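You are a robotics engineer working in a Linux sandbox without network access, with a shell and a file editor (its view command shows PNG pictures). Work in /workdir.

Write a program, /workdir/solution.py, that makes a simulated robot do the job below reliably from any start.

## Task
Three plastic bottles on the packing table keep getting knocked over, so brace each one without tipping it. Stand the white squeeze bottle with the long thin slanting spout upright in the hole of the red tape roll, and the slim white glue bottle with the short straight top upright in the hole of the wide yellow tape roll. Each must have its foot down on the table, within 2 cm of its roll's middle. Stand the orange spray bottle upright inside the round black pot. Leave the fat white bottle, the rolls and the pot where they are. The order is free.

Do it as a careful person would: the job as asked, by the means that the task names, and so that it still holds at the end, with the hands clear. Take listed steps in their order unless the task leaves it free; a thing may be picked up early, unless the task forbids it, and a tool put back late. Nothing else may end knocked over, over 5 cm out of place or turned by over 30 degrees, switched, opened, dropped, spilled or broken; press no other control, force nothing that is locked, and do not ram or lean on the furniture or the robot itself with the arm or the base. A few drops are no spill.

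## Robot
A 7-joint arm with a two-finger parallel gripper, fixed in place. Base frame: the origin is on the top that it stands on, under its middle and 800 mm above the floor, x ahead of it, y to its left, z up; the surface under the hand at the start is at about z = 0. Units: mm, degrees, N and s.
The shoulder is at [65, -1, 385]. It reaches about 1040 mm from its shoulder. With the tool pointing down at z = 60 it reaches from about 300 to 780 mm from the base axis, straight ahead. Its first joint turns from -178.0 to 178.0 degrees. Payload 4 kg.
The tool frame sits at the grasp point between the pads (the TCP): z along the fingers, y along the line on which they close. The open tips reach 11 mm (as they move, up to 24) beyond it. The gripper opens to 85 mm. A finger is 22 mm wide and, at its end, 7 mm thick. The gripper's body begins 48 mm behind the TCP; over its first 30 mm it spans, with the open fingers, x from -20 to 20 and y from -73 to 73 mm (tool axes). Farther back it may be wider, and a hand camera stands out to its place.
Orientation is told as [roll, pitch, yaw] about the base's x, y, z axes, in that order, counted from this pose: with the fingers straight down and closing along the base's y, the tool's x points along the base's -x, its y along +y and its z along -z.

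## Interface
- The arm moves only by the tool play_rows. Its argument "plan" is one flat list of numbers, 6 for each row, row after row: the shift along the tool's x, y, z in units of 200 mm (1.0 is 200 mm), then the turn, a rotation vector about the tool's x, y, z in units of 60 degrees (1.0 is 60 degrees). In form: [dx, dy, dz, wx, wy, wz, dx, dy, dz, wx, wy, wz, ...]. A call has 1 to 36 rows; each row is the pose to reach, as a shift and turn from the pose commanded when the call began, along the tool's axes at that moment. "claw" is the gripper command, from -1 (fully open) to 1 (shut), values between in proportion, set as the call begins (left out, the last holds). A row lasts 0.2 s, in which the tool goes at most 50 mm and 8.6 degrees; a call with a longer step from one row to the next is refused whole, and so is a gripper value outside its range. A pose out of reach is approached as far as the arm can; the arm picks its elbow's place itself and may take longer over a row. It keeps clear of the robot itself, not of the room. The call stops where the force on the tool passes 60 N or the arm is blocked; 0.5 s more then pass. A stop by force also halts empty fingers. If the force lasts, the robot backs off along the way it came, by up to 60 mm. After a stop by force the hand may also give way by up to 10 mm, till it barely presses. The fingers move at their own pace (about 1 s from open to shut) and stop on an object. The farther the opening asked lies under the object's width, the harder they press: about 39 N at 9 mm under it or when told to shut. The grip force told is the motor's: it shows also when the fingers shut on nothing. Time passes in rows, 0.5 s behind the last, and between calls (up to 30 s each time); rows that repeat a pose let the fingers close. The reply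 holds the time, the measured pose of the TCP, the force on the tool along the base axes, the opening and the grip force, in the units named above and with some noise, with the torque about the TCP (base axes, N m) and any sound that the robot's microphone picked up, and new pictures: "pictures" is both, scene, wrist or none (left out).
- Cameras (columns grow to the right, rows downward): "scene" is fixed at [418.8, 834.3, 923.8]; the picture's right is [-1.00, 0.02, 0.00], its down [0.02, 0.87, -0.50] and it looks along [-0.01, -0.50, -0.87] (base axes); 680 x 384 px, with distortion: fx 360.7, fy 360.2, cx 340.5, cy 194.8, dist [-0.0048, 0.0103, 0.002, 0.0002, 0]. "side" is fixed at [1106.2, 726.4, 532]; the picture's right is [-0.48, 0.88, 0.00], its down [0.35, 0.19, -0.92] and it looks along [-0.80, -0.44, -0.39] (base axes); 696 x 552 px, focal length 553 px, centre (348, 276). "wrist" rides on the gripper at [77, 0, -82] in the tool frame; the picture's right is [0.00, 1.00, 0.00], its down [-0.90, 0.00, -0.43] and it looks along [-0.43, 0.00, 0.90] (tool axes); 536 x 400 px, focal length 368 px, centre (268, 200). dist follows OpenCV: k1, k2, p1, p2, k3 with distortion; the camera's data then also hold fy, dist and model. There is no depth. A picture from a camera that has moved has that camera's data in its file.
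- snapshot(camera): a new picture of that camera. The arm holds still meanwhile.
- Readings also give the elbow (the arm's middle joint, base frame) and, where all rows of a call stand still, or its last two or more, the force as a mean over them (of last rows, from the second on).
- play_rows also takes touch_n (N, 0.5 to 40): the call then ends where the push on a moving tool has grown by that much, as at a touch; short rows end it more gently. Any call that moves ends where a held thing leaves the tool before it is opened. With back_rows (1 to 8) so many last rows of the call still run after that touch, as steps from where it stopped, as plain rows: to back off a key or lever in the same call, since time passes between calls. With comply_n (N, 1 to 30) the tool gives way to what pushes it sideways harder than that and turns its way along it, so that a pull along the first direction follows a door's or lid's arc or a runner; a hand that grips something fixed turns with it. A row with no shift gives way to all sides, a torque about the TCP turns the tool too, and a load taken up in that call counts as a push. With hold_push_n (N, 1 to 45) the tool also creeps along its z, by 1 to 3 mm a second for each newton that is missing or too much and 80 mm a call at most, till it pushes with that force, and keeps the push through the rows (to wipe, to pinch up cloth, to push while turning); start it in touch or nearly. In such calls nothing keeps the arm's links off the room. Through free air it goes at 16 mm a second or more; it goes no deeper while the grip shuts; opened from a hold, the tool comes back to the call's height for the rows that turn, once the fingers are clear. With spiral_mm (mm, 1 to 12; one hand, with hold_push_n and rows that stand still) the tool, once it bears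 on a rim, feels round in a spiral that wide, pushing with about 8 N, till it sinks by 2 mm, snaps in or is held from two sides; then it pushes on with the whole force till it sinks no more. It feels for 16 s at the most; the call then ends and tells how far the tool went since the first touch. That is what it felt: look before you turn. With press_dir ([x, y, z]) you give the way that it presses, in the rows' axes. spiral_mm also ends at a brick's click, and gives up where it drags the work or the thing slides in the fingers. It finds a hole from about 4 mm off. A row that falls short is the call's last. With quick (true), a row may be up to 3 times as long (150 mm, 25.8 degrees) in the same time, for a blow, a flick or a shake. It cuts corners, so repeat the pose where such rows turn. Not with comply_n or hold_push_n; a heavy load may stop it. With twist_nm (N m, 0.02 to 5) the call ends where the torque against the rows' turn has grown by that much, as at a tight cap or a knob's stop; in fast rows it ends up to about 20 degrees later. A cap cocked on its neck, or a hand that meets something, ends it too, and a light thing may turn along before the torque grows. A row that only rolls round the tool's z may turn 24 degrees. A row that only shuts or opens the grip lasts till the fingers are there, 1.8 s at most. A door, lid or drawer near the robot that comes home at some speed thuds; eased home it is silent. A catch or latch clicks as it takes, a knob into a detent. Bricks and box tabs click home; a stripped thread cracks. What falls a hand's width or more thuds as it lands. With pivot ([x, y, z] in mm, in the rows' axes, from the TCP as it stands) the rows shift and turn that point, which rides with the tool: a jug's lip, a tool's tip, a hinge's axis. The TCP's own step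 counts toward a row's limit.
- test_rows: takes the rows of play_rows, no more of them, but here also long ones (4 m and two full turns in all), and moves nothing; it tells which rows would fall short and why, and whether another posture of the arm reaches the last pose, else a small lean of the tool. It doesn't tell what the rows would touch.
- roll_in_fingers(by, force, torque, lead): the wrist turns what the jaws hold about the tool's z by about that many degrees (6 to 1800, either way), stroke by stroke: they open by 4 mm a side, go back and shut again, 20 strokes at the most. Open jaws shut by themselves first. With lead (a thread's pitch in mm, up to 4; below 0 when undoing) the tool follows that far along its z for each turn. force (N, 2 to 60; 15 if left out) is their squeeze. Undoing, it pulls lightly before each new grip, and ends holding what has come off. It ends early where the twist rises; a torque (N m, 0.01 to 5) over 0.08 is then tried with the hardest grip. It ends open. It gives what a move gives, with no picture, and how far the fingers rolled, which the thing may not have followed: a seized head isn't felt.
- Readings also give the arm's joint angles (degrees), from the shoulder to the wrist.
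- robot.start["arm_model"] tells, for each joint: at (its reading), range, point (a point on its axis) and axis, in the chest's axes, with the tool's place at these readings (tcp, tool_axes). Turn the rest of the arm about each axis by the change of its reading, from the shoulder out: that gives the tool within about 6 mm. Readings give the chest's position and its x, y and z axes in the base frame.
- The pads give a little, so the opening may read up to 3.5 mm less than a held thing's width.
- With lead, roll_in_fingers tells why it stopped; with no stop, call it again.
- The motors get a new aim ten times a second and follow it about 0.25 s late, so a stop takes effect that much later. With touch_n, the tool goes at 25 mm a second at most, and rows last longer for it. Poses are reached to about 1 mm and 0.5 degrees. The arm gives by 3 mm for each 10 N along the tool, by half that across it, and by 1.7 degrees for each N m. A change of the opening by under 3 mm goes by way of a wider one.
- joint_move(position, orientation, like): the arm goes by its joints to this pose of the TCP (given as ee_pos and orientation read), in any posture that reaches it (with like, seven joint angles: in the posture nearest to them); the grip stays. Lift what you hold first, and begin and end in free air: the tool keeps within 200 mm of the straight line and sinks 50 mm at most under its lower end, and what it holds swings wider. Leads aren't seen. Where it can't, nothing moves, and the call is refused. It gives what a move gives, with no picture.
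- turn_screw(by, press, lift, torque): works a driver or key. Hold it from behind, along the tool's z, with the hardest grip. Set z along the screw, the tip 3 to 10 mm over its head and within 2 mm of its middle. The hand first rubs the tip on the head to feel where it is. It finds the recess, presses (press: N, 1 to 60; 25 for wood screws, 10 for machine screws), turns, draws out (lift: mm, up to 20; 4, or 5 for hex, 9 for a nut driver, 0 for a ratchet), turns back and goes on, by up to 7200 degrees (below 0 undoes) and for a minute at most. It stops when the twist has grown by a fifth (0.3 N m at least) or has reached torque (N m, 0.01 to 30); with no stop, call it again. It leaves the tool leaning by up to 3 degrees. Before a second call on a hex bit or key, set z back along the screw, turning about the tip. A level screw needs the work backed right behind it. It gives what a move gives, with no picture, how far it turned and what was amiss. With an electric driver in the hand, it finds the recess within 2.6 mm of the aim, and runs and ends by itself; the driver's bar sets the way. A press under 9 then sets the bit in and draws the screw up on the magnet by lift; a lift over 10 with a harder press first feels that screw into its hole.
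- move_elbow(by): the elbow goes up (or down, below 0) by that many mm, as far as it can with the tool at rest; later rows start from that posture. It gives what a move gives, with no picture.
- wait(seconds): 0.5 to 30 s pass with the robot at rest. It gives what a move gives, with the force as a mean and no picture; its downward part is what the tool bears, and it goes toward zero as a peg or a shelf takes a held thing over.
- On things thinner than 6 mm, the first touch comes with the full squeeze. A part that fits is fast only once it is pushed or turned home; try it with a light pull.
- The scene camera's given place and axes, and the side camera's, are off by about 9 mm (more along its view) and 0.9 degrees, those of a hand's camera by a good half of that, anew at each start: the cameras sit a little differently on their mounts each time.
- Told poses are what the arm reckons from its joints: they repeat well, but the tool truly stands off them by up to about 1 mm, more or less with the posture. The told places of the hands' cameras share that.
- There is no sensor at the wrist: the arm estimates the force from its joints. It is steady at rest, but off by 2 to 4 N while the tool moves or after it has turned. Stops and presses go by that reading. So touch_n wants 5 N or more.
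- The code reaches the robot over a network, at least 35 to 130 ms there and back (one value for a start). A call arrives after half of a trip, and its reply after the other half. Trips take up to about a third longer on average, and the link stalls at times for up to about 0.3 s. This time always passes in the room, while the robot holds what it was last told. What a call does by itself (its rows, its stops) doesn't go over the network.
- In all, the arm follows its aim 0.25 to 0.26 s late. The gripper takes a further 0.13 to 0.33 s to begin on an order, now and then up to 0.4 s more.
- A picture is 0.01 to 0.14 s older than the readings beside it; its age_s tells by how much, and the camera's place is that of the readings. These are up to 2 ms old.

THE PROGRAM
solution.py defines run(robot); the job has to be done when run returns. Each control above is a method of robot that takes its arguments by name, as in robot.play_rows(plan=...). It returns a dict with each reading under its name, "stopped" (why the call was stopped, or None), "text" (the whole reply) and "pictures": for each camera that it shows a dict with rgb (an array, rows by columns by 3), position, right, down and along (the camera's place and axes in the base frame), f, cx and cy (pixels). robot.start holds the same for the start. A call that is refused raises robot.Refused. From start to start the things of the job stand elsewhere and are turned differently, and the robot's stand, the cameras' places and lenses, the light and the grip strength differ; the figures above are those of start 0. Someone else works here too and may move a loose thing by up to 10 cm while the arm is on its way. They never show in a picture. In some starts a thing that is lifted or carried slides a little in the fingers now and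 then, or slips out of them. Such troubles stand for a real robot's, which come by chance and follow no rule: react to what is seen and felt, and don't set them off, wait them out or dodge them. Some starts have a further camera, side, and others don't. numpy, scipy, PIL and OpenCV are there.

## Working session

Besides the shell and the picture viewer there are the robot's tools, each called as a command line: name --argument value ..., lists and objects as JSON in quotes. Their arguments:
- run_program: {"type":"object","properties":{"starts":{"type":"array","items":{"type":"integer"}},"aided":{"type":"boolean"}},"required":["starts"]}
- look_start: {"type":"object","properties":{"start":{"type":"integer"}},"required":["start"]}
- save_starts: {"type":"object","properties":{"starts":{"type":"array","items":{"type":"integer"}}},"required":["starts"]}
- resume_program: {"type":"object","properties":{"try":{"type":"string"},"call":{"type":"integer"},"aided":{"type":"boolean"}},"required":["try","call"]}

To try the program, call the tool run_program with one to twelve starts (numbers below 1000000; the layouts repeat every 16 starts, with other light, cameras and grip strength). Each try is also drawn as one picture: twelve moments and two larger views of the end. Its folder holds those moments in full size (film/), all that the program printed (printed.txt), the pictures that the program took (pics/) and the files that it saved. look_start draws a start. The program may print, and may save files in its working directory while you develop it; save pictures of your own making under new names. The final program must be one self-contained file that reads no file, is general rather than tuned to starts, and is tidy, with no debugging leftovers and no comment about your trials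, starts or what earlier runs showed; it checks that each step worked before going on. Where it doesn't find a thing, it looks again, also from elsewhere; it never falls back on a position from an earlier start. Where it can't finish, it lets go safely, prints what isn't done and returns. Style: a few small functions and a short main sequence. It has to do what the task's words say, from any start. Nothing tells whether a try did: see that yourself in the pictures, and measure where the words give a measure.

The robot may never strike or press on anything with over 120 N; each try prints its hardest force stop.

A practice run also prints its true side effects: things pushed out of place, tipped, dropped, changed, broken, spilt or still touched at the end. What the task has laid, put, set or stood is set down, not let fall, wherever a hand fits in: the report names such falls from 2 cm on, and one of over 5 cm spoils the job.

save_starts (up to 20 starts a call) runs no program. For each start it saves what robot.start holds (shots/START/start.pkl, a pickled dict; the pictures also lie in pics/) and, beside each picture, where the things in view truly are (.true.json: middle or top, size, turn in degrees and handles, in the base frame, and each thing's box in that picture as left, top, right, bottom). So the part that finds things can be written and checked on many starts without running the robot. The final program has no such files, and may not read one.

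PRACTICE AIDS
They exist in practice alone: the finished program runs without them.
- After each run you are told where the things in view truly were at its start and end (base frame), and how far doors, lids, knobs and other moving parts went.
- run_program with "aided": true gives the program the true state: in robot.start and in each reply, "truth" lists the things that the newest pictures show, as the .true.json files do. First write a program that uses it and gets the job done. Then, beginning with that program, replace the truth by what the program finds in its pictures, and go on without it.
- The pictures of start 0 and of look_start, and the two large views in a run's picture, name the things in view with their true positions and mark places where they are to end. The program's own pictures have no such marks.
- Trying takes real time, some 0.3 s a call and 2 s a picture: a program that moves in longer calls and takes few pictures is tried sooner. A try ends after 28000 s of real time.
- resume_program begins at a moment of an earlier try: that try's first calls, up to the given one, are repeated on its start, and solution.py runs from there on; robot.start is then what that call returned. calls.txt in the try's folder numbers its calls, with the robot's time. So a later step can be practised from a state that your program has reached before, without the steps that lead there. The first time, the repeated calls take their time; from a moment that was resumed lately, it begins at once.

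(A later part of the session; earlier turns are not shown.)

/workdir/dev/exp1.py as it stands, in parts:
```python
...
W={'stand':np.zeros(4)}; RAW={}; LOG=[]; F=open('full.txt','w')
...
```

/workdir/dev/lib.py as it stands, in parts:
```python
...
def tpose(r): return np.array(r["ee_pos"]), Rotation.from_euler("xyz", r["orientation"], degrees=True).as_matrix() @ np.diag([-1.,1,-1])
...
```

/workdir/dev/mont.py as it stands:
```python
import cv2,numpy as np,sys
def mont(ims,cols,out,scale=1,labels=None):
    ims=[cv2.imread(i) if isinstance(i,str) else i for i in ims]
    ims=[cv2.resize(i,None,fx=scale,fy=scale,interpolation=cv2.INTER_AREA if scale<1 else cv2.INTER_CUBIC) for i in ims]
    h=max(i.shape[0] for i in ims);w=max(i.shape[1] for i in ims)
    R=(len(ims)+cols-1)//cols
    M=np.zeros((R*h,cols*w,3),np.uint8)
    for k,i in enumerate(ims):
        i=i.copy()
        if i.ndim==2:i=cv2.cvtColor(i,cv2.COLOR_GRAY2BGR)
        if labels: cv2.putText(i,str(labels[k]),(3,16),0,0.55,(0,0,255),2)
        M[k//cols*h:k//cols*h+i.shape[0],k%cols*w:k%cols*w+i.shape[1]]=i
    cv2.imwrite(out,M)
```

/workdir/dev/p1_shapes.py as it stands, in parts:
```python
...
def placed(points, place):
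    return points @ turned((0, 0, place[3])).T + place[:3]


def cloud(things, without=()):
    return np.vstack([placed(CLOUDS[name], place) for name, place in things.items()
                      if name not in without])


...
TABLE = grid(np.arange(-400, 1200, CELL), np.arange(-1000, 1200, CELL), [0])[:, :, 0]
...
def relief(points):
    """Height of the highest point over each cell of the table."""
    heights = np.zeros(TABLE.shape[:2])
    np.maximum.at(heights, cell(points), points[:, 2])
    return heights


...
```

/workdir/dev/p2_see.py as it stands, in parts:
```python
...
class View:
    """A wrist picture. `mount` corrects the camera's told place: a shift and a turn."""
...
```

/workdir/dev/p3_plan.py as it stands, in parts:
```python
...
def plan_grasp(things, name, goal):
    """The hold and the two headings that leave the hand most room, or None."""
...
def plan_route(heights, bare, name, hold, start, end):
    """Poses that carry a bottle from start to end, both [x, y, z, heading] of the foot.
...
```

run_program --starts '[0,1,3,5,8,9,12,2,7,11,14,4]' --aided true

```text
start 0: the program ran to its end; ended at 263 s after 96 calls; force stops 0; side effects: none; picture: runs/009_start0/film.png
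truly, at the start (base frame, mm): wash bottle middle [454.0, 670.0, 102.0], turned 5.0 degrees; packing table middle [1053.0, 545.0, -400.0], turned -135.0 degrees; glue bottle middle [767.0, 197.0, 68.0], turned 61.0 degrees; small spray bottle middle [612.0, 169.0, 112.0], turned 133.0 degrees; tape roll middle [231.0, 405.0, 24.0], turned -135.0 degrees; slop pot middle [198.0, 247.0, 50.0], turned -120.0 degrees
truly, at the end (base frame, mm): wash bottle middle [251.0, 398.0, 94.0], turned 161.0 degrees; packing table middle [1053.0, 545.0, -400.0], turned -135.0 degrees; glue bottle middle [442.0, 408.0, 68.0], turned 128.0 degrees; small spray bottle middle [208.0, 245.0, 116.0], turned 168.0 degrees; roll of packing tape middle [441.0, 407.0, 25.0], turned -135.0 degrees; hand coder middle [404.0, 148.0, 103.0], turned -135.0 degrees; small spray bottle trigger middle [238.0, 239.0, 184.0], turned to -0.0 degrees (shut 0.0, open 20.0); tape roll middle [231.0, 405.0, 24.0], turned -135.0 degrees; alcohol bottle middle [509.0, 580.0, 103.0], turned -135.0 degrees; slop pot middle [198.0, 247.0, 50.0], turned -120.0 degrees; sorting tray middle [583.0, 576.0, 58.0], turned -135.0 degrees
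truly, parts that move: small spray bottle trigger turns from 0 (shut) to 20 (open) degrees: -0 at the start, -0 to -0 on the way, -0 at the end
REFUSED joint_move [ 90.   8.   0.  88.  20.  74. -64.] [82.5, 21.7, -6.9, 86.4, 2.7, 72.0, 90.2] it found no way there; nothing moved
REFUSED joint_move [82. -0. -0. 97. -0. 38.  0.] [82.5, 21.7, -6.9, 86.4, 2.7, 72.0, 90.2] it found no way there; nothing moved
REFUSED joint_move [90. -0. -0. 97.  0. 38. -0.] [19.7, 1.2, -43.4, 95.4, 0.9, 38.9, -0.2] it found no way there; nothing moved
REFUSED joint_move [90. -0. -0. 97.  0. 38. -0.] [27.5, 1.6, -49.8, 95.3, 2.8, 38.9, -1.9] it found no way there; nothing moved
REFUSED joint_move [ 116.   20.    0.  104.   39.   75. -126.] [27.5, 1.6, -49.8, 95.3, 2.8, 38.9, -1.9] it found no way there; nothing moved
REFUSED joint_move [81. -0. -0. 97. -0. 38. -0.] [27.5, 1.6, -49.8, 95.3, 2.8, 38.9, -1.9] it found no way there; nothing moved
squeeze bottle 67 14 -57 90 rel -176
  grip w 30.0 ctr [ -7.  -1. -37.] tilt 0 yaw -177 z 8.0
  over 7.7s True None w 30.0 ctr [ -8.  -1. -38.] tilt 0 yaw -177 z 118.0
  down w 30.0 ctr [ -8.  -1. -37.] tilt 0 yaw -176 z 0.0
  end [ 1. -0.  0.] 0 [0. 0.] q [ 25.  69.  -2.  74. 138. -92. -28.]
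REFUSED joint_move [ 131.   10.    0.  118.   30.   82. -142.] [24.7, 49.1, -2.9, 73.5, 134.7, -106.2, -42.7] it found no way there; nothing moved
REFUSED joint_move [ 131.   10.    0.  118.   30.   82. -142.] [54.8, 0.0, -13.0, 96.6, -0.3, 38.4, 0.4] it found no way there; nothing moved
spray bottle 30 6 -63 -72 rel -2
  grip w 24.1 ctr [ 13.  -0. -99.] tilt 0 yaw 0 z 0.0
  over 5.0s True None w 24.1 ctr [ 12.   0. -98.] tilt 0 yaw 0 z 132.0
  down w 24.1 ctr [ 12.   0. -98.] tilt 0 yaw 0 z 4.0
  end [ 2. -0.  4.] 0 [0. 0.] q [  79.   14.  -27.  126.   38.   62. -142.]
glue bottle 45 5 0 36 rel 45
  grip w 59.1 ctr [  4.   0. -11.] tilt 0 yaw 46 z 0.0
  over 4.5s True None w 59.1 ctr [  5.   1. -11.] tilt 0 yaw 46 z 90.0
  down w 59.1 ctr [  4.  -0. -11.] tilt 0 yaw 45 z 0.0
  end [1. 1. 0.] 0 [0. 0.] q [-10.  58. -42. 121.  48. -10.  23.]

start 1: the program ran to its end; ended at 319 s after 117 calls; force stops 0; side effects: none; picture: runs/009_start1/film.png
truly, at the start (base frame, mm): wash bottle middle [454.0, 812.0, 102.0], turned 5.0 degrees; packing table middle [1053.0, 686.0, -400.0], turned -135.0 degrees; glue bottle middle [774.0, 79.0, 68.0], turned 125.0 degrees; small spray bottle middle [747.0, 372.0, 112.0], turned 159.0 degrees; slop pot middle [199.0, 286.0, 50.0], turned -98.0 degrees; hand coder middle [404.0, 289.0, 103.0], turned -135.0 degrees; tape roll middle [279.0, 646.0, 24.0], turned -135.0 degrees
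truly, at the end (base frame, mm): wash bottle middle [260.0, 649.0, 94.0], turned -10.0 degrees; packing table middle [1053.0, 686.0, -400.0], turned -135.0 degrees; glue bottle middle [463.0, 383.0, 68.0], turned -96.0 degrees; small spray bottle middle [209.0, 286.0, 116.0], turned -179.0 degrees; roll of packing tape middle [462.0, 384.0, 25.0], turned -135.0 degrees; hand coder middle [404.0, 289.0, 103.0], turned -135.0 degrees; small spray bottle trigger middle [240.0, 286.0, 184.0], turned to -0.0 degrees (shut 0.0, open 20.0); slop pot middle [199.0, 286.0, 50.0], turned -98.0 degrees; alcohol bottle middle [509.0, 721.0, 103.0], turned -135.0 degrees; sorting tray middle [583.0, 718.0, 58.0], turned -135.0 degrees; tape roll middle [279.0, 646.0, 24.0], turned -135.0 degrees
truly, parts that move: small spray bottle trigger turns from 0 (shut) to 20 (open) degrees: -0 at the start, -0 to -0 on the way, -0 at the end
REFUSED joint_move [ 90.   8.   0.  88.  20.  74. -64.] [83.7, 22.3, -11.5, 85.8, 4.5, 72.4, 84.2] it found no way there; nothing moved
REFUSED joint_move [ 90.   8.   0.  88.  20.  74. -64.] [83.4, -0.3, -0.9, 96.8, 0.2, 38.5, -0.1] it found no way there; nothing moved
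REFUSED joint_move [90. -0. -0. 97.  0. 38. -0.] [19.8, 1.3, -43.8, 95.4, 2.1, 38.9, -1.5] it found no way there; nothing moved
REFUSED joint_move [90. -0. -0. 97.  0. 38. -0.] [27.1, 1.6, -50.0, 95.2, 2.2, 39.0, -1.3] it found no way there; nothing moved
squeeze bottle 64 14 -39 -18 rel 161
  grip w 30.4 ctr [ -6.   7. -37.] tilt 0 yaw 161 z 8.0
  over 2.5s False stopped in row 9: the held thing left the tool; the commanded pose is now the measured one w 0.0 ctr [  28.   39. -253.] tilt 0 yaw 125 z 8.0
  end [201. 191.   8.] 0 [0. 0.] q [  84.   56.   -0.   52. -109.  -54.   86.]
squeeze bottle 55 14 -21 -9 rel 109
  grip w 30.4 ctr [  5.  19. -39.] tilt 1 yaw 109 z 8.0
  over 4.8s True None w 30.4 ctr [  5.  19. -39.] tilt 1 yaw 109 z 115.0
  down w 30.4 ctr [  5.  19. -38.] tilt 1 yaw 108 z 0.0
  end [ 1. -0.  0.] 0 [0. 0.] q [ 70.  48. -14. 124. -26. -51.  16.]
REFUSED joint_move [ 129.   12.    0.  116.   32.   80. -138.] [78.6, 19.6, -1.5, 118.4, -52.3, -18.9, 40.8] it found no way there; nothing moved
REFUSED joint_move [ 129.   12.    0.  116.   32.   80. -138.] [83.2, -0.5, 4.7, 97.1, -0.1, 38.3, 0.1] it found no way there; nothing moved
spray bottle 30 6 -48 -63 rel -2
  grip w 24.0 ctr [  12.   -0. -100.] tilt 0 yaw 0 z 0.0
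  over 6.2s True None w 24.0 ctr [  12.    0. -100.] tilt 0 yaw 0 z 132.0
  down w 24.0 ctr [  12.    0. -100.] tilt 0 yaw 0 z 4.0
  end [ 2. -0.  4.] 0 [0. 0.] q [  84.   13.  -21.  127.   41.   58. -132.]
glue bottle 45 5 0 99 rel 119
  grip w 59.2 ctr [  4.  -0. -12.] tilt 0 yaw 120 z 0.0
  over 6.1s True None w 58.9 ctr [  4.  -0. -14.] tilt 0 yaw 122 z 111.0
  down w 58.9 ctr [  3.   0. -13.] tilt 0 yaw 122 z 0.0
  end [ 1. -1.  0.] 0 [0. 0.] q [ -2.  90. -83.  50.  41.  89.  97.]

start 3: the program ran to its end; ended at 420 s after 139 calls; force stops 0; side effects: glue flask tipped; spray bottle tipped; picture: runs/009_start3/film.png
truly, at the start (base frame, mm): wash bottle middle [489.0, 705.0, 102.0], turned 5.0 degrees; packing table middle [1089.0, 580.0, -400.0], turned -135.0 degrees; glue bottle middle [958.0, 80.0, 68.0], turned -149.0 degrees; small spray bottle middle [891.0, 454.0, 112.0], turned 143.0 degrees; slop pot top [242.0, 211.0, 4.0], turned -116.0 degrees; hand coder middle [439.0, 183.0, 103.0], turned -135.0 degrees; roll of packing tape middle [445.0, 318.0, 25.0], turned -135.0 degrees; slop pot middle [242.0, 211.0, 50.0], turned -116.0 degrees; tape roll middle [285.0, 540.0, 24.0], turned -135.0 degrees; alcohol bottle middle [544.0, 615.0, 103.0], turned -135.0 degrees
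truly, at the end (base frame, mm): wash bottle middle [264.0, 535.0, 94.0], turned 16.0 degrees; packing table middle [1089.0, 580.0, -400.0], turned -135.0 degrees; glue bottle middle [469.0, 444.0, 30.0], turned 24.0 degrees; small spray bottle middle [703.0, 136.0, 22.0], turned 161.0 degrees; slop pot top [242.0, 211.0, 4.0], turned -116.0 degrees; hand coder middle [439.0, 183.0, 103.0], turned -135.0 degrees; roll of packing tape middle [445.0, 318.0, 25.0], turned -135.0 degrees; alcohol bottle middle [545.0, 616.0, 103.0], turned -135.0 degrees; slop pot middle [242.0, 211.0, 50.0], turned -116.0 degrees
truly, parts that move: small spray bottle trigger turns from 0 (shut) to 20 (open) degrees: -0 at the start, -0 to -0 on the way, -0 at the end
4. -64.] [41.3, 19.6, -4.9, 89.5, 1.6, 71.0, 133.6] it found no way there; nothing moved
REFUSED joint_move [ 90.   8.   0.  88.  20.  74. -64.] [60.8, -0.3, 0.0, 96.9, -0.1, 38.5, 0.5] it found no way there; nothing moved
REFUSED joint_move [90. -0. -0. 97.  0. 38. -0.] [19.2, 1.3, -44.1, 95.4, 1.5, 39.0, -0.8] it found no way there; nothing moved
REFUSED joint_move [90. -0. -0. 97.  0. 38. -0.] [26.5, 1.4, -50.3, 95.7, 1.5, 38.3, -0.6] it found no way there; nothing moved
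squeeze bottle 67 14 -54 -27 rel -179
  grip w 30.0 ctr [ -8.   0. -35.] tilt 0 yaw -179 z 8.0
  over 5.1s True None w 5.3 ctr [-43.   2. -67.] tilt 26 yaw 180 z 76.0
  turned w 5.3 ctr [-18.   2. -78.] tilt 7 yaw 180 z 19.0
  touch w 5.3 ctr [-17.   2. -77.] tilt 6 yaw 180 z 0.0
  open w 47.9 ctr [-18.   2. -77.] tilt 6 yaw -180 z 0.0
  lower w 47.9 ctr [-27.   3. -37.] tilt 0 yaw -180 z 0.0
  end [114. -44.   0.] 0 [0. 0.] q [ 92.  81.   1. 119. -63. -95. -18.]
squeeze bottle 45 14 42 18 rel 110
  grip w 30.4 ctr [  3.  19. -41.] tilt 0 yaw 110 z 0.0
  over 3.5s True None w 30.4 ctr [  3.  19. -41.] tilt 0 yaw 111 z 118.0
  down w 30.4 ctr [  3.  20. -41.] tilt 0 yaw 111 z 0.0
  end [-2.  1.  0.] 0 [0. 0.] q [ 49.  36.  -2. 131.  44. -35. -12.]
REFUSED joint_move [ 120.   10.    0.  118.   29.   82. -143.] [40.6, 12.1, -11.6, 119.5, 112.6, -23.2, -88.0] it found no way there; nothing moved
REFUSED joint_move [ 120.   10.    0.  118.   29.   82. -143.] [50.0, 0.2, -20.2, 96.2, 0.1, 38.6, 0.2] it found no way there; nothing moved
spray bottle 66 6 -33 -90 rel -33
  grip w 24.1 ctr [ 19.   0. -95.] tilt 0 yaw -1 z 0.0
  over 3.8s False stopped in row 16: the held thing left the tool; the commanded pose is now the measured one w 0.0 ctr [ 157. -175. -241.] tilt 95 yaw -6 z -15.0
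  end [453. -72. -15.] 95 [0. 0.] q [ 70.  43.   3. 105. -96. -63.  35.]
REFUSED joint_move [ 120.   10.    0.  118.   29.   82. -143.] [69.0, 35.1, 2.3, 102.7, -100.7, -64.8, 46.4] it found no way there; nothing moved
REFUSED joint_move [ 120.   10.    0.  118.   29.   82. -143.] [57.5, -0.6, 6.8, 97.1, -0.3, 38.4, 0.6] it found no way there; nothing moved
LYING spray bottle
glue bottle 45 5 6 -99 rel -160
  grip w 60.1 ctr [  4.   1. -13.] tilt 0 yaw -160 z 0.0
  over 6.4s False stopped in row 29: the held thing left the tool; the commanded pose is now the measured one w 47.2 ctr [ -54.   63. -141.] tilt 89 yaw 55 z -10.0
  end [ 24. 126.  -9.] 89 [0. 0.] q [107.  72.  80.  88. -29.  58. -70.]
LYING glue bottle

start 5: the program ran to its end; ended at 61 s after 27 calls; force stops 0; side effects: none; picture: runs/009_start5/film.png
truly, at the start (base frame, mm): wash bottle middle [418.0, 705.0, 102.0], turned 5.0 degrees; packing table middle [1018.0, 580.0, -400.0], turned -135.0 degrees; glue bottle middle [793.0, 81.0, 68.0], turned -171.0 degrees; small spray bottle middle [654.0, 295.0, 112.0], turned 28.0 degrees; slop pot top [149.0, 312.0, 4.0], turned -67.0 degrees; small spray bottle trigger middle [627.0, 280.0, 180.0], turned to -0.0 degrees (shut 0.0, open 20.0); hand coder middle [368.0, 183.0, 103.0], turned -135.0 degrees; roll of packing tape middle [532.0, 228.0, 25.0], turned -135.0 degrees
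truly, at the end (base frame, mm): wash bottle middle [418.0, 705.0, 102.0], turned 5.0 degrees; packing table middle [1018.0, 580.0, -400.0], turned -135.0 degrees; glue bottle middle [793.0, 81.0, 68.0], turned -171.0 degrees; small spray bottle middle [654.0, 295.0, 112.0], turned 28.0 degrees; slop pot top [149.0, 312.0, 4.0], turned -67.0 degrees
truly, parts that move: small spray bottle trigger turns from 0 (shut) to 20 (open) degrees: -0 at the start, -0 to -0 on the way, -0 at the end
REFUSED joint_move [ 90.   8.   0.  88.  20.  74. -64.] [-9.2, 28.9, -44.5, 83.6, 20.4, 75.6, 143.3] it found no way there; nothing moved
REFUSED joint_move [ 90.   8.   0.  88.  20.  74. -64.] [35.3, 0.1, -11.2, 96.3, -0.6, 38.9, 1.1] it found no way there; nothing moved
REFUSED joint_move [90. -0. -0. 97.  0. 38. -0.] [20.1, 1.0, -42.9, 95.9, 0.7, 38.2, 0.0] it found no way there; nothing moved
REFUSED joint_move [90. -0. -0. 97.  0. 38. -0.] [27.8, 1.3, -49.3, 95.6, 2.3, 38.5, -1.6] it found no way there; nothing moved
ERR KeyError('red roll')

start 8: the program ran to its end; ended at 61 s after 27 calls; force stops 0; side effects: none; picture: runs/009_start8/film.png
truly, at the start (base frame, mm): wash bottle middle [489.0, 635.0, 102.0], turned 5.0 degrees; packing table middle [1089.0, 509.0, -400.0], turned -135.0 degrees; glue bottle middle [754.0, 65.0, 68.0], turned -63.0 degrees; small spray bottle middle [854.0, 157.0, 112.0], turned 150.0 degrees; slop pot top [252.0, 223.0, 4.0], turned 76.0 degrees; hand coder middle [439.0, 113.0, 103.0], turned -135.0 degrees; coiled green belt middle [629.0, -304.0, 10.0], turned -135.0 degrees
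truly, at the end (base frame, mm): wash bottle middle [489.0, 635.0, 102.0], turned 5.0 degrees; packing table middle [1089.0, 509.0, -400.0], turned -135.0 degrees; glue bottle middle [754.0, 65.0, 68.0], turned -63.0 degrees; small spray bottle middle [854.0, 157.0, 112.0], turned 150.0 degrees; slop pot top [252.0, 223.0, 4.0], turned 76.0 degrees
REFUSED joint_move [ 90.   8.   0.  88.  20.  74. -64.] [23.9, 27.4, 53.0, 87.3, -22.3, 76.4, -148.8] it found no way there; nothing moved
REFUSED joint_move [ 90.   8.   0.  88.  20.  74. -64.] [37.9, -0.4, 5.5, 96.8, 0.1, 38.7, -0.1] it found no way there; nothing moved
REFUSED joint_move [90. -0. -0. 97.  0. 38. -0.] [18.3, 1.2, -45.0, 95.7, 1.5, 38.5, -0.9] it found no way there; nothing moved
REFUSED joint_move [90. -0. -0. 97.  0. 38. -0.] [52.9, 0.3, -23.4, 96.3, -0.2, 38.4, 0.2] it found no way there; nothing moved
ERR KeyError('red roll')

start 9: the program ran to its end; ended at 354 s after 116 calls; force stops 0; side effects: none; picture: runs/009_start9/film.png
truly, at the start (base frame, mm): wash bottle middle [489.0, 635.0, 102.0], turned 5.0 degrees; packing table middle [1089.0, 509.0, -400.0], turned -135.0 degrees; glue bottle middle [653.0, 40.0, 68.0], turned 41.0 degrees; small spray bottle middle [849.0, 46.0, 112.0], turned 126.0 degrees; slop pot middle [300.0, 488.0, 50.0], turned 83.0 degrees; tape roll middle [223.0, 332.0, 24.0], turned -135.0 degrees; alcohol bottle middle [544.0, 545.0, 103.0], turned -135.0 degrees
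truly, at the end (base frame, mm): wash bottle middle [238.0, 318.0, 94.0], turned 140.0 degrees; packing table middle [1089.0, 509.0, -400.0], turned -135.0 degrees; glue bottle middle [479.0, 217.0, 68.0], turned -88.0 degrees; small spray bottle middle [306.0, 493.0, 116.0], turned -144.0 degrees; roll of packing tape middle [478.0, 216.0, 25.0], turned -135.0 degrees; hand coder middle [439.0, 113.0, 103.0], turned -135.0 degrees; small spray bottle trigger middle [330.0, 511.0, 184.0], turned to -0.0 degrees (shut 0.0, open 20.0); tape roll middle [223.0, 332.0, 24.0], turned -135.0 degrees; slop pot middle [300.0, 488.0, 50.0], turned 83.0 degrees; alcohol bottle middle [544.0, 545.0, 103.0], turned -135.0 degrees; sorting tray middle [619.0, 541.0, 58.0], turned -135.0 degrees
truly, parts that move: small spray bottle trigger turns from 0 (shut) to 20 (open) degrees: -0 at the start, -0 to -0 on the way, -0 at the end
REFUSED joint_move [ 90.   8.   0.  88.  20.  74. -64.] [75.2, 32.5, -10.8, 69.2, 5.9, 78.7, 94.5] it found no way there; nothing moved
REFUSED joint_move [79. -0. -0. 97.  0. 38. -0.] [75.2, 32.5, -10.8, 69.2, 5.9, 78.7, 94.5] it found no way there; nothing moved
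REFUSED joint_move [90. -0. -0. 97.  0. 38. -0.] [21.2, 1.0, -42.0, 95.7, 1.4, 38.7, -0.6] it found no way there; nothing moved
REFUSED joint_move [90. -0. -0. 97.  0. 38. -0.] [28.6, 1.3, -48.4, 95.6, 1.8, 38.6, -1.0] it found no way there; nothing moved
REFUSED joint_move [ 121.   15.    0.  112.   36.   78. -133.] [28.6, 1.3, -48.4, 95.6, 1.8, 38.6, -1.0] it found no way there; nothing moved
REFUSED joint_move [ 121.   15.    0.  112.   36.   78. -133.] [49.1, 0.6, -31.9, 95.8, 1.3, 38.8, -0.9] it found no way there; nothing moved
squeeze bottle 64 14 -30 99 rel 160
  grip w 30.4 ctr [ -7.   7. -37.] tilt 0 yaw 160 z 8.0
  over 7.4s True None w 30.0 ctr [ -7.   8. -40.] tilt 1 yaw 156 z 114.0
  down w 30.0 ctr [ -8.   8. -40.] tilt 1 yaw 156 z 0.0
  end [-0. -1.  0.] 0 [0. 0.] q [ -8. 100. -88.  78.  35.  91.  95.]
spray bottle 30 6 -48 -27 rel -10
  grip w 24.1 ctr [ 11.   0. -99.] tilt 0 yaw 0 z 0.0
  over 6.8s True None w 24.1 ctr [  11.    1. -100.] tilt 1 yaw 0 z 133.0
  down w 24.1 ctr [ 11.   0. -98.] tilt 0 yaw -1 z 4.0
  end [-1.  0.  4.] 0 [0. 0.] q [ 67.  22. -14. 112.  49.  34. -82.]
glue bottle 45 5 51 -99 rel -14
  grip w 58.8 ctr [  3.  -0. -12.] tilt 0 yaw -14 z 0.0
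  over 2.3s False stopped in row 6: the held thing left the tool; the commanded pose is now the measured one w 47.2 ctr [  -0.  -30. -103.] tilt 0 yaw -2 z 0.0
  end [ 176. -179.    0.] 0 [0. 0.] q [-32.  36. -18. 118.  95. -27. -43.]
glue bottle 45 5 48 -99 rel -14
  grip w 58.8 ctr [  4.  -0. -12.] tilt 0 yaw -14 z 0.0
  over 5.7s True None w 58.4 ctr [  4.   0. -14.] tilt 0 yaw -16 z 102.0
  down w 58.4 ctr [  3.  -0. -13.] tilt 0 yaw -16 z 0.0
  end [1. 1. 0.] 0 [0. 0.] q [ 86.  80.  72.  76. -29.  76. -98.]

start 12: the program ran to its end; ended at 289 s after 100 calls; force stops 0; side effects: none; picture: runs/009_start12/film.png
truly, at the start (base frame, mm): wash bottle middle [489.0, 635.0, 102.0], turned 5.0 degrees; packing table middle [1089.0, 509.0, -400.0], turned -135.0 degrees; glue bottle middle [752.0, 157.0, 68.0], turned 166.0 degrees; small spray bottle middle [857.0, 348.0, 112.0], turned 62.0 degrees; slop pot top [385.0, 405.0, 4.0], turned -113.0 degrees; hand coder middle [439.0, 113.0, 103.0], turned -135.0 degrees; roll of packing tape middle [545.0, 199.0, 25.0], turned -135.0 degrees; tape roll middle [267.0, 200.0, 24.0], turned -135.0 degrees
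truly, at the end (base frame, mm): wash bottle middle [250.0, 213.0, 94.0], turned -36.0 degrees; packing table middle [1089.0, 509.0, -400.0], turned -135.0 degrees; glue bottle middle [545.0, 200.0, 68.0], turned 86.0 degrees; small spray bottle middle [383.0, 400.0, 116.0], turned 78.0 degrees; roll of packing tape middle [545.0, 199.0, 25.0], turned -135.0 degrees; hand coder middle [439.0, 113.0, 103.0], turned -135.0 degrees; small spray bottle trigger middle [377.0, 370.0, 184.0], turned to -0.0 degrees (shut 0.0, open 20.0); slop pot middle [385.0, 405.0, 50.0], turned -113.0 degrees; tape roll middle [267.0, 200.0, 24.0], turned -135.0 degrees; alcohol bottle middle [544.0, 545.0, 103.0], turned -135.0 degrees; sorting tray middle [619.0, 541.0, 58.0], turned -135.0 degrees
truly, parts that move: small spray bottle trigger turns from 0 (shut) to 20 (open) degrees: -0 at the start, -0 to -0 on the way, -0 at the end
REFUSED joint_move [ 90.   8.   0.  88.  20.  74. -64.] [-33.5, 30.8, -71.3, 94.6, 29.9, 76.5, 137.3] it found no way there; nothing moved
REFUSED joint_move [ 90.   8.   0.  88.  20.  74. -64.] [30.7, 0.1, -15.3, 96.3, -0.3, 38.7, 0.7] it found no way there; nothing moved
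REFUSED joint_move [90. -0. -0. 97.  0. 38. -0.] [20.4, 1.1, -42.7, 95.5, 0.9, 38.8, -0.2] it found no way there; nothing moved
REFUSED joint_move [90. -0. -0. 97.  0. 38. -0.] [28.1, 1.5, -49.1, 95.4, 2.4, 38.8, -1.4] it found no way there; nothing moved
REFUSED joint_move [  98.   23.    0.   99.   25.   90. -145.] [28.1, 1.5, -49.1, 95.4, 2.4, 38.8, -1.4] it found no way there; nothing moved
REFUSED joint_move [  98.   23.    0.   99.   25.   90. -145.] [27.0, 1.3, -48.2, 95.5, 1.2, 38.8, 0.0] it found no way there; nothing moved
squeeze bottle 67 14 -54 -81 rel -176
  grip w 30.4 ctr [ -7.  -0. -36.] tilt 0 yaw -176 z 8.0
  over 9.6s True None w 30.0 ctr [ -8.  -0. -40.] tilt 1 yaw -179 z 116.0
  down w 30.0 ctr [ -9.  -0. -39.] tilt 0 yaw -179 z 0.0
  end [-1.  1.  0.] 0 [0. 0.] q [  97.   60.   -8.  106. -139.  -82.    4.]
REFUSED joint_move [  93.   26.    0.   94.   41.   74. -118.] [95.5, 34.8, -10.1, 105.2, -141.2, -101.9, 20.9] it found no way there; nothing moved
spray bottle 42 6 36 27 rel -178
  grip w 24.0 ctr [ -5.   1. -98.] tilt 0 yaw -180 z 0.0
  over 6.1s True None w 24.0 ctr [  -4.    2. -101.] tilt 1 yaw -179 z 132.0
  down w 24.0 ctr [  -4.    1. -100.] tilt 0 yaw 180 z 4.0
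  end [-0.  3.  4.] 0 [0. 0.] q [-14.  31. -56. 128. -61.   5. 107.]
glue bottle 45 5 0 -90 rel 153
  grip w 59.2 ctr [  5.   2. -11.] tilt 0 yaw 153 z 0.0
  over 4.1s True None w 59.2 ctr [  4.  -0. -12.] tilt 1 yaw 154 z 91.0
  down w 59.2 ctr [  4.   0. -11.] tilt 0 yaw 154 z 0.0
  end [0. 1. 0.] 0 [0. 0.] q [ 82.  86.  82.  74. -39.  75. -86.]

start 2: the program ran to its end; ended at 274 s after 98 calls; force stops 0; side effects: none; picture: runs/009_start2/film.png
truly, at the start (base frame, mm): wash bottle middle [524.0, 670.0, 102.0], turned 5.0 degrees; packing table middle [1124.0, 545.0, -400.0], turned -135.0 degrees; glue bottle middle [630.0, 55.0, 68.0], turned 156.0 degrees; small spray bottle middle [920.0, 243.0, 112.0], turned 101.0 degrees; hand coder middle [474.0, 148.0, 103.0], turned -135.0 degrees; coiled green belt middle [665.0, -269.0, 10.0], turned -135.0 degrees; tape roll middle [556.0, 254.0, 24.0], turned -135.0 degrees
truly, at the end (base frame, mm): wash bottle middle [542.0, 268.0, 94.0], turned -43.0 degrees; packing table middle [1124.0, 545.0, -400.0], turned -135.0 degrees; glue bottle middle [749.0, 265.0, 68.0], turned 129.0 degrees; small spray bottle middle [248.0, 461.0, 116.0], turned -78.0 degrees; roll of packing tape middle [749.0, 265.0, 25.0], turned -135.0 degrees; tape roll middle [556.0, 254.0, 24.0], turned -135.0 degrees; hand coder middle [474.0, 148.0, 103.0], turned -135.0 degrees; sorting tray middle [654.0, 576.0, 58.0], turned -135.0 degrees; alcohol bottle middle [580.0, 580.0, 103.0], turned -135.0 degrees
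truly, parts that move: small spray bottle trigger turns from 0 (shut) to 20 (open) degrees: -0 at the start, -0 to -0 on the way, -0 at the end
REFUSED joint_move [ 90.   8.   0.  88.  20.  74. -64.] [25.1, 31.0, 49.6, 80.6, -23.6, 78.9, -155.2] it found no way there; nothing moved
REFUSED joint_move [ 90.   8.   0.  88.  20.  74. -64.] [36.7, -0.5, 3.0, 97.0, 0.4, 38.4, -0.5] it found no way there; nothing moved
REFUSED joint_move [90. -0. -0. 97.  0. 38. -0.] [20.1, 1.1, -42.9, 95.7, 0.8, 38.5, 0.1] it found no way there; nothing moved
REFUSED joint_move [90. -0. -0. 97.  0. 38. -0.] [27.5, 1.2, -49.2, 95.8, 1.3, 38.3, -0.7] it found no way there; nothing moved
squeeze bottle 67 14 -51 -72 rel -178
  grip w 30.1 ctr [ -8.  -1. -37.] tilt 0 yaw -178 z 8.0
  over 6.1s True None w 30.1 ctr [ -7.   0. -37.] tilt 1 yaw -178 z 115.0
  down w 30.1 ctr [ -7.  -0. -37.] tilt 0 yaw -178 z 0.0
  end [1. 0. 0.] 0 [0. 0.] q [  68.   68.    3.   77. -123.  -81.   34.]
REFUSED joint_move [ 111.   23.    0.   99.   40.   75. -121.] [68.2, 47.3, 3.1, 77.2, -122.6, -91.6, 51.3] it found no way there; nothing moved
REFUSED joint_move [ 111.   23.    0.   99.   40.   75. -121.] [65.5, -0.7, 8.0, 97.3, -0.8, 38.2, 0.8] it found no way there; nothing moved
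spray bottle 66 6 -45 36 rel -50
  grip w 23.9 ctr [ 23.  -1. -94.] tilt 1 yaw 0 z 0.0
  over 10.9s True None w 23.9 ctr [ 23.  -1. -95.] tilt 0 yaw 0 z 134.0
  down w 23.9 ctr [ 24.   0. -94.] tilt 0 yaw 0 z 4.0
  end [-2.  9.  4.] 0 [0. 0.] q [-15.  56. -44. 136.  82. -31.   7.]
glue bottle 45 5 96 54 rel 54
  grip w 59.9 ctr [  3.  -0. -12.] tilt 0 yaw 53 z 0.0
  over 3.4s True None w 59.9 ctr [  3.  -0. -12.] tilt 0 yaw 54 z 91.0
  down w 59.9 ctr [  3.  -0. -12.] tilt 0 yaw 54 z 0.0
  end [0. 0. 0.] 0 [0. 0.] q [ -4.  64.  -6.  67. -52.  51. 112.]

start 7: the program ran to its end; ended at 61 s after 27 calls; force stops 0; side effects: none; picture: runs/009_start7/film.png
truly, at the start (base frame, mm): wash bottle middle [418.0, 705.0, 102.0], turned 5.0 degrees; packing table middle [1018.0, 580.0, -400.0], turned -135.0 degrees; glue bottle middle [613.0, 96.0, 68.0], turned -67.0 degrees; small spray bottle middle [743.0, 122.0, 112.0], turned 51.0 degrees; slop pot top [20.0, 320.0, 4.0], turned 15.0 degrees; small spray bottle trigger middle [724.0, 98.0, 180.0], turned to -0.0 degrees (shut 0.0, open 20.0); hand coder middle [368.0, 183.0, 103.0], turned -135.0 degrees; roll of packing tape middle [552.0, 237.0, 25.0], turned -135.0 degrees; coiled green belt middle [559.0, -233.0, 10.0], turned -135.0 degrees
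truly, at the end (base frame, mm): wash bottle middle [418.0, 705.0, 102.0], turned 5.0 degrees; packing table middle [1018.0, 580.0, -400.0], turned -135.0 degrees; glue bottle middle [613.0, 96.0, 68.0], turned -67.0 degrees; small spray bottle middle [743.0, 122.0, 112.0], turned 51.0 degrees; slop pot top [20.0, 320.0, 4.0], turned 15.0 degrees
truly, parts that move: small spray bottle trigger turns from 0 (shut) to 20 (open) degrees: -0 at the start, -0 to -0 on the way, -0 at the end
REFUSED joint_move [ 90.   8.   0.  88.  20.  74. -64.] [-27.7, 37.5, -60.2, 78.9, 32.3, 81.5, 148.2] it found no way there; nothing moved
REFUSED joint_move [ 90.   8.   0.  88.  20.  74. -64.] [25.1, 0.2, -13.8, 96.1, 0.1, 38.9, 0.2] it found no way there; nothing moved
REFUSED joint_move [90. -0. -0. 97.  0. 38. -0.] [20.2, 1.0, -42.7, 95.6, 0.5, 38.8, -0.1] it found no way there; nothing moved
REFUSED joint_move [90. -0. -0. 97.  0. 38. -0.] [27.8, 1.4, -49.1, 95.6, 1.8, 38.6, -0.9] it found no way there; nothing moved
ERR KeyError('red roll')

start 11: the program ran to its end; ended at 60 s after 27 calls; force stops 0; side effects: none; picture: runs/009_start11/film.png
truly, at the start (base frame, mm): wash bottle middle [489.0, 705.0, 102.0], turned 5.0 degrees; packing table middle [1089.0, 580.0, -400.0], turned -135.0 degrees; glue bottle middle [600.0, 48.0, 68.0], turned 24.0 degrees; small spray bottle middle [668.0, 205.0, 112.0], turned -106.0 degrees; coiled green belt middle [629.0, -233.0, 10.0], turned -135.0 degrees; small spray bottle trigger middle [677.0, 234.0, 180.0], turned to -0.0 degrees (shut 0.0, open 20.0); hand coder middle [439.0, 183.0, 103.0], turned -135.0 degrees
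truly, at the end (base frame, mm): wash bottle middle [489.0, 705.0, 102.0], turned 5.0 degrees; packing table middle [1089.0, 580.0, -400.0], turned -135.0 degrees; glue bottle middle [600.0, 48.0, 68.0], turned 24.0 degrees; small spray bottle middle [668.0, 205.0, 112.0], turned -106.0 degrees
truly, parts that move: small spray bottle trigger turns from 0 (shut) to 20 (open) degrees: -0 at the start, -0 to -0 on the way, -0 at the end
REFUSED joint_move [ 90.   8.   0.  88.  20.  74. -64.] [16.0, 30.3, 47.9, 81.3, -22.5, 78.2, -147.5] it found no way there; nothing moved
REFUSED joint_move [ 90.   8.   0.  88.  20.  74. -64.] [31.1, -0.4, 2.1, 96.7, -0.3, 38.7, 0.1] it found no way there; nothing moved
REFUSED joint_move [90. -0. -0. 97.  0. 38. -0.] [20.3, 1.0, -42.9, 95.8, 1.2, 38.5, -0.6] it found no way there; nothing moved
REFUSED joint_move [90. -0. -0. 97.  0. 38. -0.] [27.7, 1.3, -49.1, 95.6, 1.5, 38.5, -0.7] it found no way there; nothing moved
ERR KeyError('red roll')

start 14: the program ran to its end; ended at 59 s after 27 calls; force stops 0; side effects: none; picture: runs/009_start14/film.png
truly, at the start (base frame, mm): wash bottle middle [795.0, 153.0, 102.0], turned -40.0 degrees; packing table middle [1130.0, -360.0, -400.0], turned 180.0 degrees; glue bottle middle [572.0, -536.0, 68.0], turned 31.0 degrees; small spray bottle middle [873.0, -286.0, 112.0], turned 111.0 degrees; slop pot top [411.0, 57.0, 4.0], turned -45.0 degrees; coiled green belt middle [230.0, -610.0, 10.0], turned -180.0 degrees; hand coder middle [390.0, -181.0, 103.0], turned 180.0 degrees; roll of packing tape middle [542.0, -367.0, 25.0], turned 180.0 degrees
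truly, at the end (base frame, mm): wash bottle middle [795.0, 153.0, 102.0], turned -40.0 degrees; packing table middle [1130.0, -360.0, -400.0], turned 180.0 degrees; glue bottle middle [572.0, -536.0, 68.0], turned 31.0 degrees; small spray bottle middle [873.0, -286.0, 112.0], turned 111.0 degrees; slop pot top [411.0, 57.0, 4.0], turned -45.0 degrees
REFUSED joint_move [ 90.   8.   0.  88.  20.  74. -64.] [-59.0, 24.4, 4.2, 81.9, -1.8, 73.7, -116.7] it found no way there; nothing moved
REFUSED joint_move [ 90.   8.   0.  88.  20.  74. -64.] [-10.4, 0.0, -11.9, 96.5, 0.0, 38.6, -0.1] it found no way there; nothing moved
REFUSED joint_move [90. -0. -0. 97.  0. 38. -0.] [20.1, 1.0, -43.0, 96.0, 0.9, 38.2, -0.1] it found no way there; nothing moved
REFUSED joint_move [90. -0. -0. 97.  0. 38. -0.] [27.7, 1.3, -49.4, 95.6, 2.3, 38.6, -1.5] it found no way there; nothing moved
ERR KeyError('red roll')

start 4: the program ran to its end; ended at 300 s after 97 calls; force stops 0; side effects: none; picture: runs/009_start4/film.png
truly, at the start (base frame, mm): wash bottle middle [454.0, 670.0, 102.0], turned 5.0 degrees; packing table middle [1053.0, 545.0, -400.0], turned -135.0 degrees; glue bottle middle [692.0, 316.0, 68.0], turned -173.0 degrees; small spray bottle middle [651.0, 156.0, 112.0], turned -131.0 degrees; small spray bottle trigger middle [671.0, 179.0, 180.0], turned to -0.0 degrees (shut 0.0, open 20.0); roll of packing tape middle [553.0, 290.0, 25.0], turned -135.0 degrees; hand coder middle [404.0, 148.0, 103.0], turned -135.0 degrees; tape roll middle [399.0, 393.0, 24.0], turned -135.0 degrees; alcohol bottle middle [509.0, 580.0, 103.0], turned -135.0 degrees; sorting tray middle [583.0, 576.0, 58.0], turned -135.0 degrees
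truly, at the end (base frame, mm): wash bottle middle [379.0, 387.0, 94.0], turned 16.0 degrees; packing table middle [1053.0, 545.0, -400.0], turned -135.0 degrees; glue bottle middle [553.0, 292.0, 68.0], turned 161.0 degrees; small spray bottle middle [-2.0, 298.0, 116.0], turned -8.0 degrees; roll of packing tape middle [553.0, 290.0, 25.0], turned -135.0 degrees; hand coder middle [404.0, 148.0, 103.0], turned -135.0 degrees; tape roll middle [399.0, 393.0, 24.0], turned -135.0 degrees; alcohol bottle middle [509.0, 580.0, 103.0], turned -135.0 degrees; sorting tray middle [583.0, 576.0, 58.0], turned -135.0 degrees
truly, parts that move: small spray bottle trigger turns from 0 (shut) to 20 (open) degrees: -0 at the start, -0 to -0 on the way, -0 at the end
REFUSED joint_move [ 90.   8.   0.  88.  20.  74. -64.] [18.5, 37.9, -20.5, 61.4, 12.5, 82.7, 143.5] it found no way there; nothing moved
REFUSED joint_move [ 90.   8.   0.  88.  20.  74. -64.] [42.7, -0.2, -6.6, 96.8, -0.5, 38.3, 0.7] it found no way there; nothing moved
REFUSED joint_move [90. -0. -0. 97.  0. 38. -0.] [19.6, 1.1, -43.5, 95.7, 1.0, 38.5, -0.3] it found no way there; nothing moved
REFUSED joint_move [90. -0. -0. 97.  0. 38. -0.] [27.1, 1.4, -49.8, 95.5, 1.6, 38.7, -0.8] it found no way there; nothing moved
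REFUSED joint_move [  91.   26.    0.   94.   41.   74. -118.] [27.1, 1.4, -49.8, 95.5, 1.6, 38.7, -0.8] it found no way there; nothing moved
REFUSED joint_move [  91.   26.    0.   94.   41.   74. -118.] [46.2, 0.5, -25.3, 96.0, 0.7, 38.7, -0.4] it found no way there; nothing moved
squeeze bottle 67 14 -57 -36 rel -176
  grip w 30.0 ctr [ -7.  -2. -36.] tilt 0 yaw -176 z 8.0
  over 5.1s True None w 30.0 ctr [ -8.  -1. -36.] tilt 0 yaw -176 z 117.0
  down w 30.0 ctr [ -7.  -1. -36.] tilt 0 yaw -177 z 0.0
  end [-1. -0.  0.] 0 [0. 0.] q [ 94.  60.  -3. 130. -78. -71. -10.]
spray bottle 30 6 33 72 rel 2
  grip w 24.0 ctr [ 11.  -0. -99.] tilt 0 yaw 0 z 0.0
  over 7.9s True None w 24.0 ctr [ 11.  -1. -99.] tilt 0 yaw 0 z 135.0
  down w 24.0 ctr [ 10.  -0. -98.] tilt 0 yaw 0 z 4.0
  end [ 1. -0.  4.] 0 [0. 0.] q [ 20.  22. -54. 123. -16.  50. 111.]
glue bottle 45 5 75 45 rel 85
  grip w 59.6 ctr [  4.   0. -12.] tilt 0 yaw 86 z 0.0
  over 3.2s True None w 59.6 ctr [  5.  -1. -13.] tilt 1 yaw 86 z 89.0
  down w 59.6 ctr [  4.  -0. -13.] tilt 0 yaw 85 z 0.0
  end [0. 2. 0.] 0 [0. 0.] q [ -5.  50.  -9. 111.  97. -37. -28.]
```

```bash
cd /workdir/dev; grep -n -B2 -A1 "left the tool" ../runs/009_start3/full.txt | cut -c1-170; cat > t11.py <<'E'
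from lib import *
L=pickle.load(open('../runs/009_start3/log.pkl','rb'))
S=[l for l in L if l['tag'] in('spray bottle pre','spray bottle held','spray bottle over','spray bottle back','glue bottle over','squeeze bottle hang')]
mont([l['pic']['rgb'][...,::-1] for l in S][1:],4,'../v/t3.png',.7,[l['tag'] for l in S][1:])
for l in S[4:]: print(l['tag'],l['now']['ee_pos'],l['raw'][l['tag'].rsplit(' ',1)[0]])
l=S[4]; W=l['W']; n='spray bottle'; goal=W['pot']+[0,0,4,0]
hold,pick,put=plan_grasp(W,n,goal); H=relief(cloud(W,[n])); u=placed(TABLE-W['tray'][:3],np.r_[0,0,0,-W['tray'][3]])
r=plan_route(H,ndimage.distance_transform_edt((H==0)&(u[...,1]>-230))>5,n,hold,np.r_[W[n][:3],pick],np.r_[goal[:3],put])
print([(*p.round().astype(int).tolist(),round(np.degrees(np.arctan2(R[1,2],R[0,2])))) for p,R in r[::2]])
E
python3 t11.py
```

```text
53-play_rows 261.4 [878.9, 459.9, 207.4] [40.9, 84.8, -4.7, 21.9, -102.9, -44.3, 90.3] [2.8, 0.4, 2.5] 84.8 0.1 None {"joints allow a turn about the tool's z of": [270.0,
54-play_rows 264.3 [878.4, 459.3, 206.6] [40.9, 84.7, -4.6, 22.3, -102.7, -44.3, 90.0] [3.2, 0.2, -0.6] 24.1 23.2 None {'mean force': [2.99, 0.47, 0.97], "joints allow a 
55:play_rows 268.1 [588.3, 341.4, 263.2] [62.2, 49.0, 6.8, 101.1, -88.2, -55.2, 32.7] [2.2, 0.2, 1.1] 0.0 19.5 stopped in row 16: the held thing left the tool; the comman
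56-play_rows 270.9 [590.1, 339.2, 261.3] [62.0, 49.2, 6.9, 101.2, -88.0, -55.1, 32.4] [2.7, -0.1, 0.8] 85.1 0.0 None {'mean force': [2.23, 0.15, 0.91], "joints allow a tu
--
69-play_rows 365.6 [953.9, 80.2, 80.1] [1.7, 79.3, -4.7, 42.7, -11.2, 13.9, 20.3] [2.2, 0.5, -0.3] 85.1 0.1 None {"joints allow a turn about the tool's z of": [230.0, -20
70-play_rows 367.1 [954.5, 79.1, 80.6] [1.6, 79.3, -4.7, 42.5, -11.2, 14.0, 20.4] [1.0, -0.2, 1.0] 60.1 23.9 None {'mean force': [1.42, 0.19, 0.74], "joints allow a turn 
71:play_rows 373.5 [479.2, 361.2, 170.6] [100.1, 76.6, 74.8, 90.7, -34.4, 47.9, -66.4] [2.4, -0.6, 1.0] 47.2 0.0 stopped in row 29: the held thing left the tool; the comm
72-play_rows 375.0 [479.3, 361.1, 170.6] [100.1, 76.6, 74.8, 90.7, -34.4, 47.8, -66.4] [1.7, -0.7, 0.4] 85.1 0.0 None {'mean force': [1.71, -0.77, 0.32], "joints allow a 
spray bottle pre [796.1, 464.7, 245.9] {'name': 'small spray bottle', 'centre': [891.0, 454.0, 112.0], 'size': [99.0, 52.0, 225.0], 'yaw': 143.0, 'tilt': 0, 'foot_top_z': [0.0, 225.0]}
spray bottle held [878.4, 459.3, 206.6] {'name': 'small spray bottle', 'centre': [897.0, 458.0, 112.0], 'size': [99.0, 52.0, 225.0], 'yaw': 175.0, 'tilt': 0, 'foot_top_z': [0.0, 225.0]}
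spray bottle over [588.3, 341.4, 263.2] {'name': 'small spray bottle', 'centre': [703.0, 136.0, 22.0], 'size': [99.0, 52.0, 225.0], 'yaw': 161.0, 'tilt': 95, 'foot_top_z': [-15.0, 59.0]}
spray bottle back [509.4, 357.4, 298.7] {'name': 'small spray bottle', 'centre': [703.0, 136.0, 22.0], 'size': [99.0, 52.0, 225.0], 'yaw': 161.0, 'tilt': 95, 'foot_top_z': [-15.0, 59.0]}
glue bottle over [479.2, 361.2, 170.6] {'name': 'glue bottle', 'centre': [467.0, 443.0, 30.0], 'size': [60.0, 60.0, 135.0], 'yaw': 23.0, 'tilt': 89, 'foot_top_z': [-10.0, 69.0]}
[(879, 459, 258, -4), (856, 437, 258, -7), (817, 432, 258, -7), (777, 431, 258, -5), (737, 431, 258, -4), (697, 431, 258, -2), (657, 431, 258, 0), (617, 431, 258, 1), (577, 431, 258, 4), (537, 430, 258, 6), (497, 430, 258, 8), (457, 430, 258, 11), (417, 429, 258, 14), (377, 409, 291, 13), (337, 371, 291, 5), (317, 331, 414, 3), (296, 292, 444, -7), (257, 253, 414, -21), (238, 220, 341, -34)]
```

View /workdir/v/t3.png

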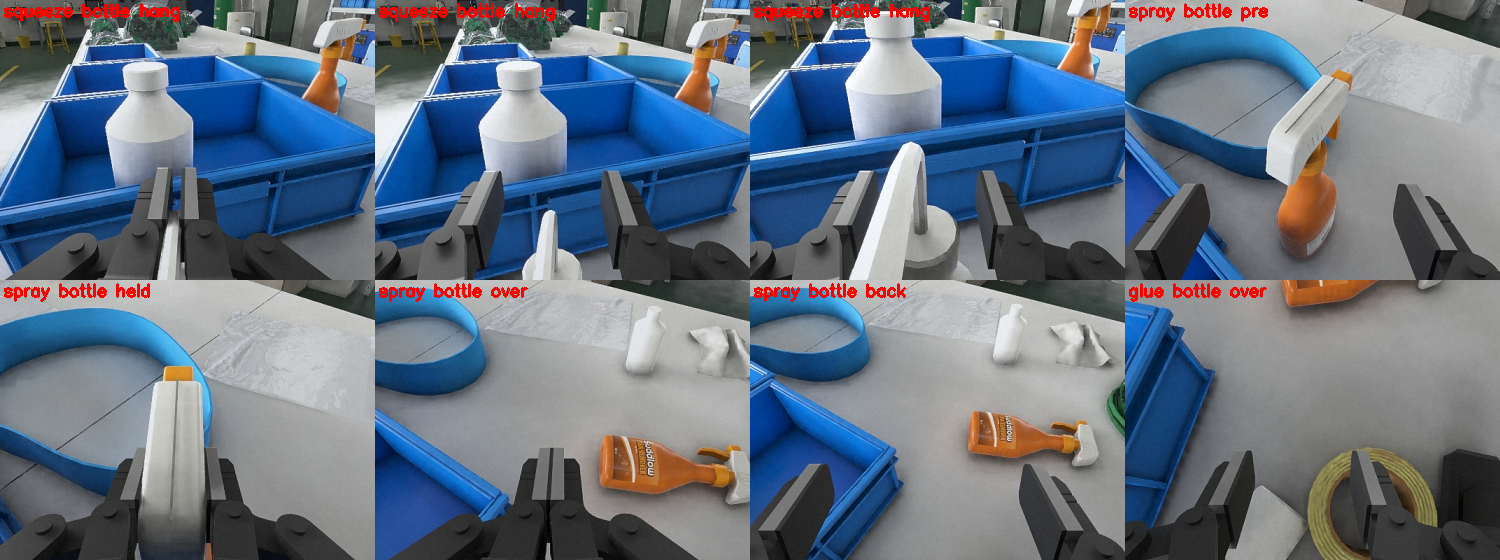

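```bash
cd /workdir/dev; cat >> lib.py <<'E'
def newlog(run,tags=None):
    mount=np.zeros(6); out=[]
    for l in pickle.load(open(run+'/log.pkl','rb')):
        if tags and l['tag'] not in tags: continue
        v=View(l['pic'],tpose(l['now']),l['now']['gripper_width'],mount); v.tag=l['tag']; v.T=l.get('W'); v.raw=l.get('raw'); out.append(v)
    return out
PAL=np.zeros((128,3),np.uint8); PAL[[1,2,4,8,16,32,64]]=[(255,255,255),(40,40,40),(0,0,255),(0,140,255),(0,255,255),(255,0,0),(0,140,0)]
E
cat > t12.py <<'E'
from lib import *
ims=[]
for s in (7,11):
    V=newlog(f'../runs/009_start{s}',['survey']); ims+=[v.picture['rgb'][...,::-1] for v in V]
ims+=[PAL[v.colours]//(2-v.usable[...,None]).astype(np.uint8) for v in V[::2]]
mont(ims,5,'../v/t3.png',.65)
E
python3 t12.py
```

```text
(no output)
```

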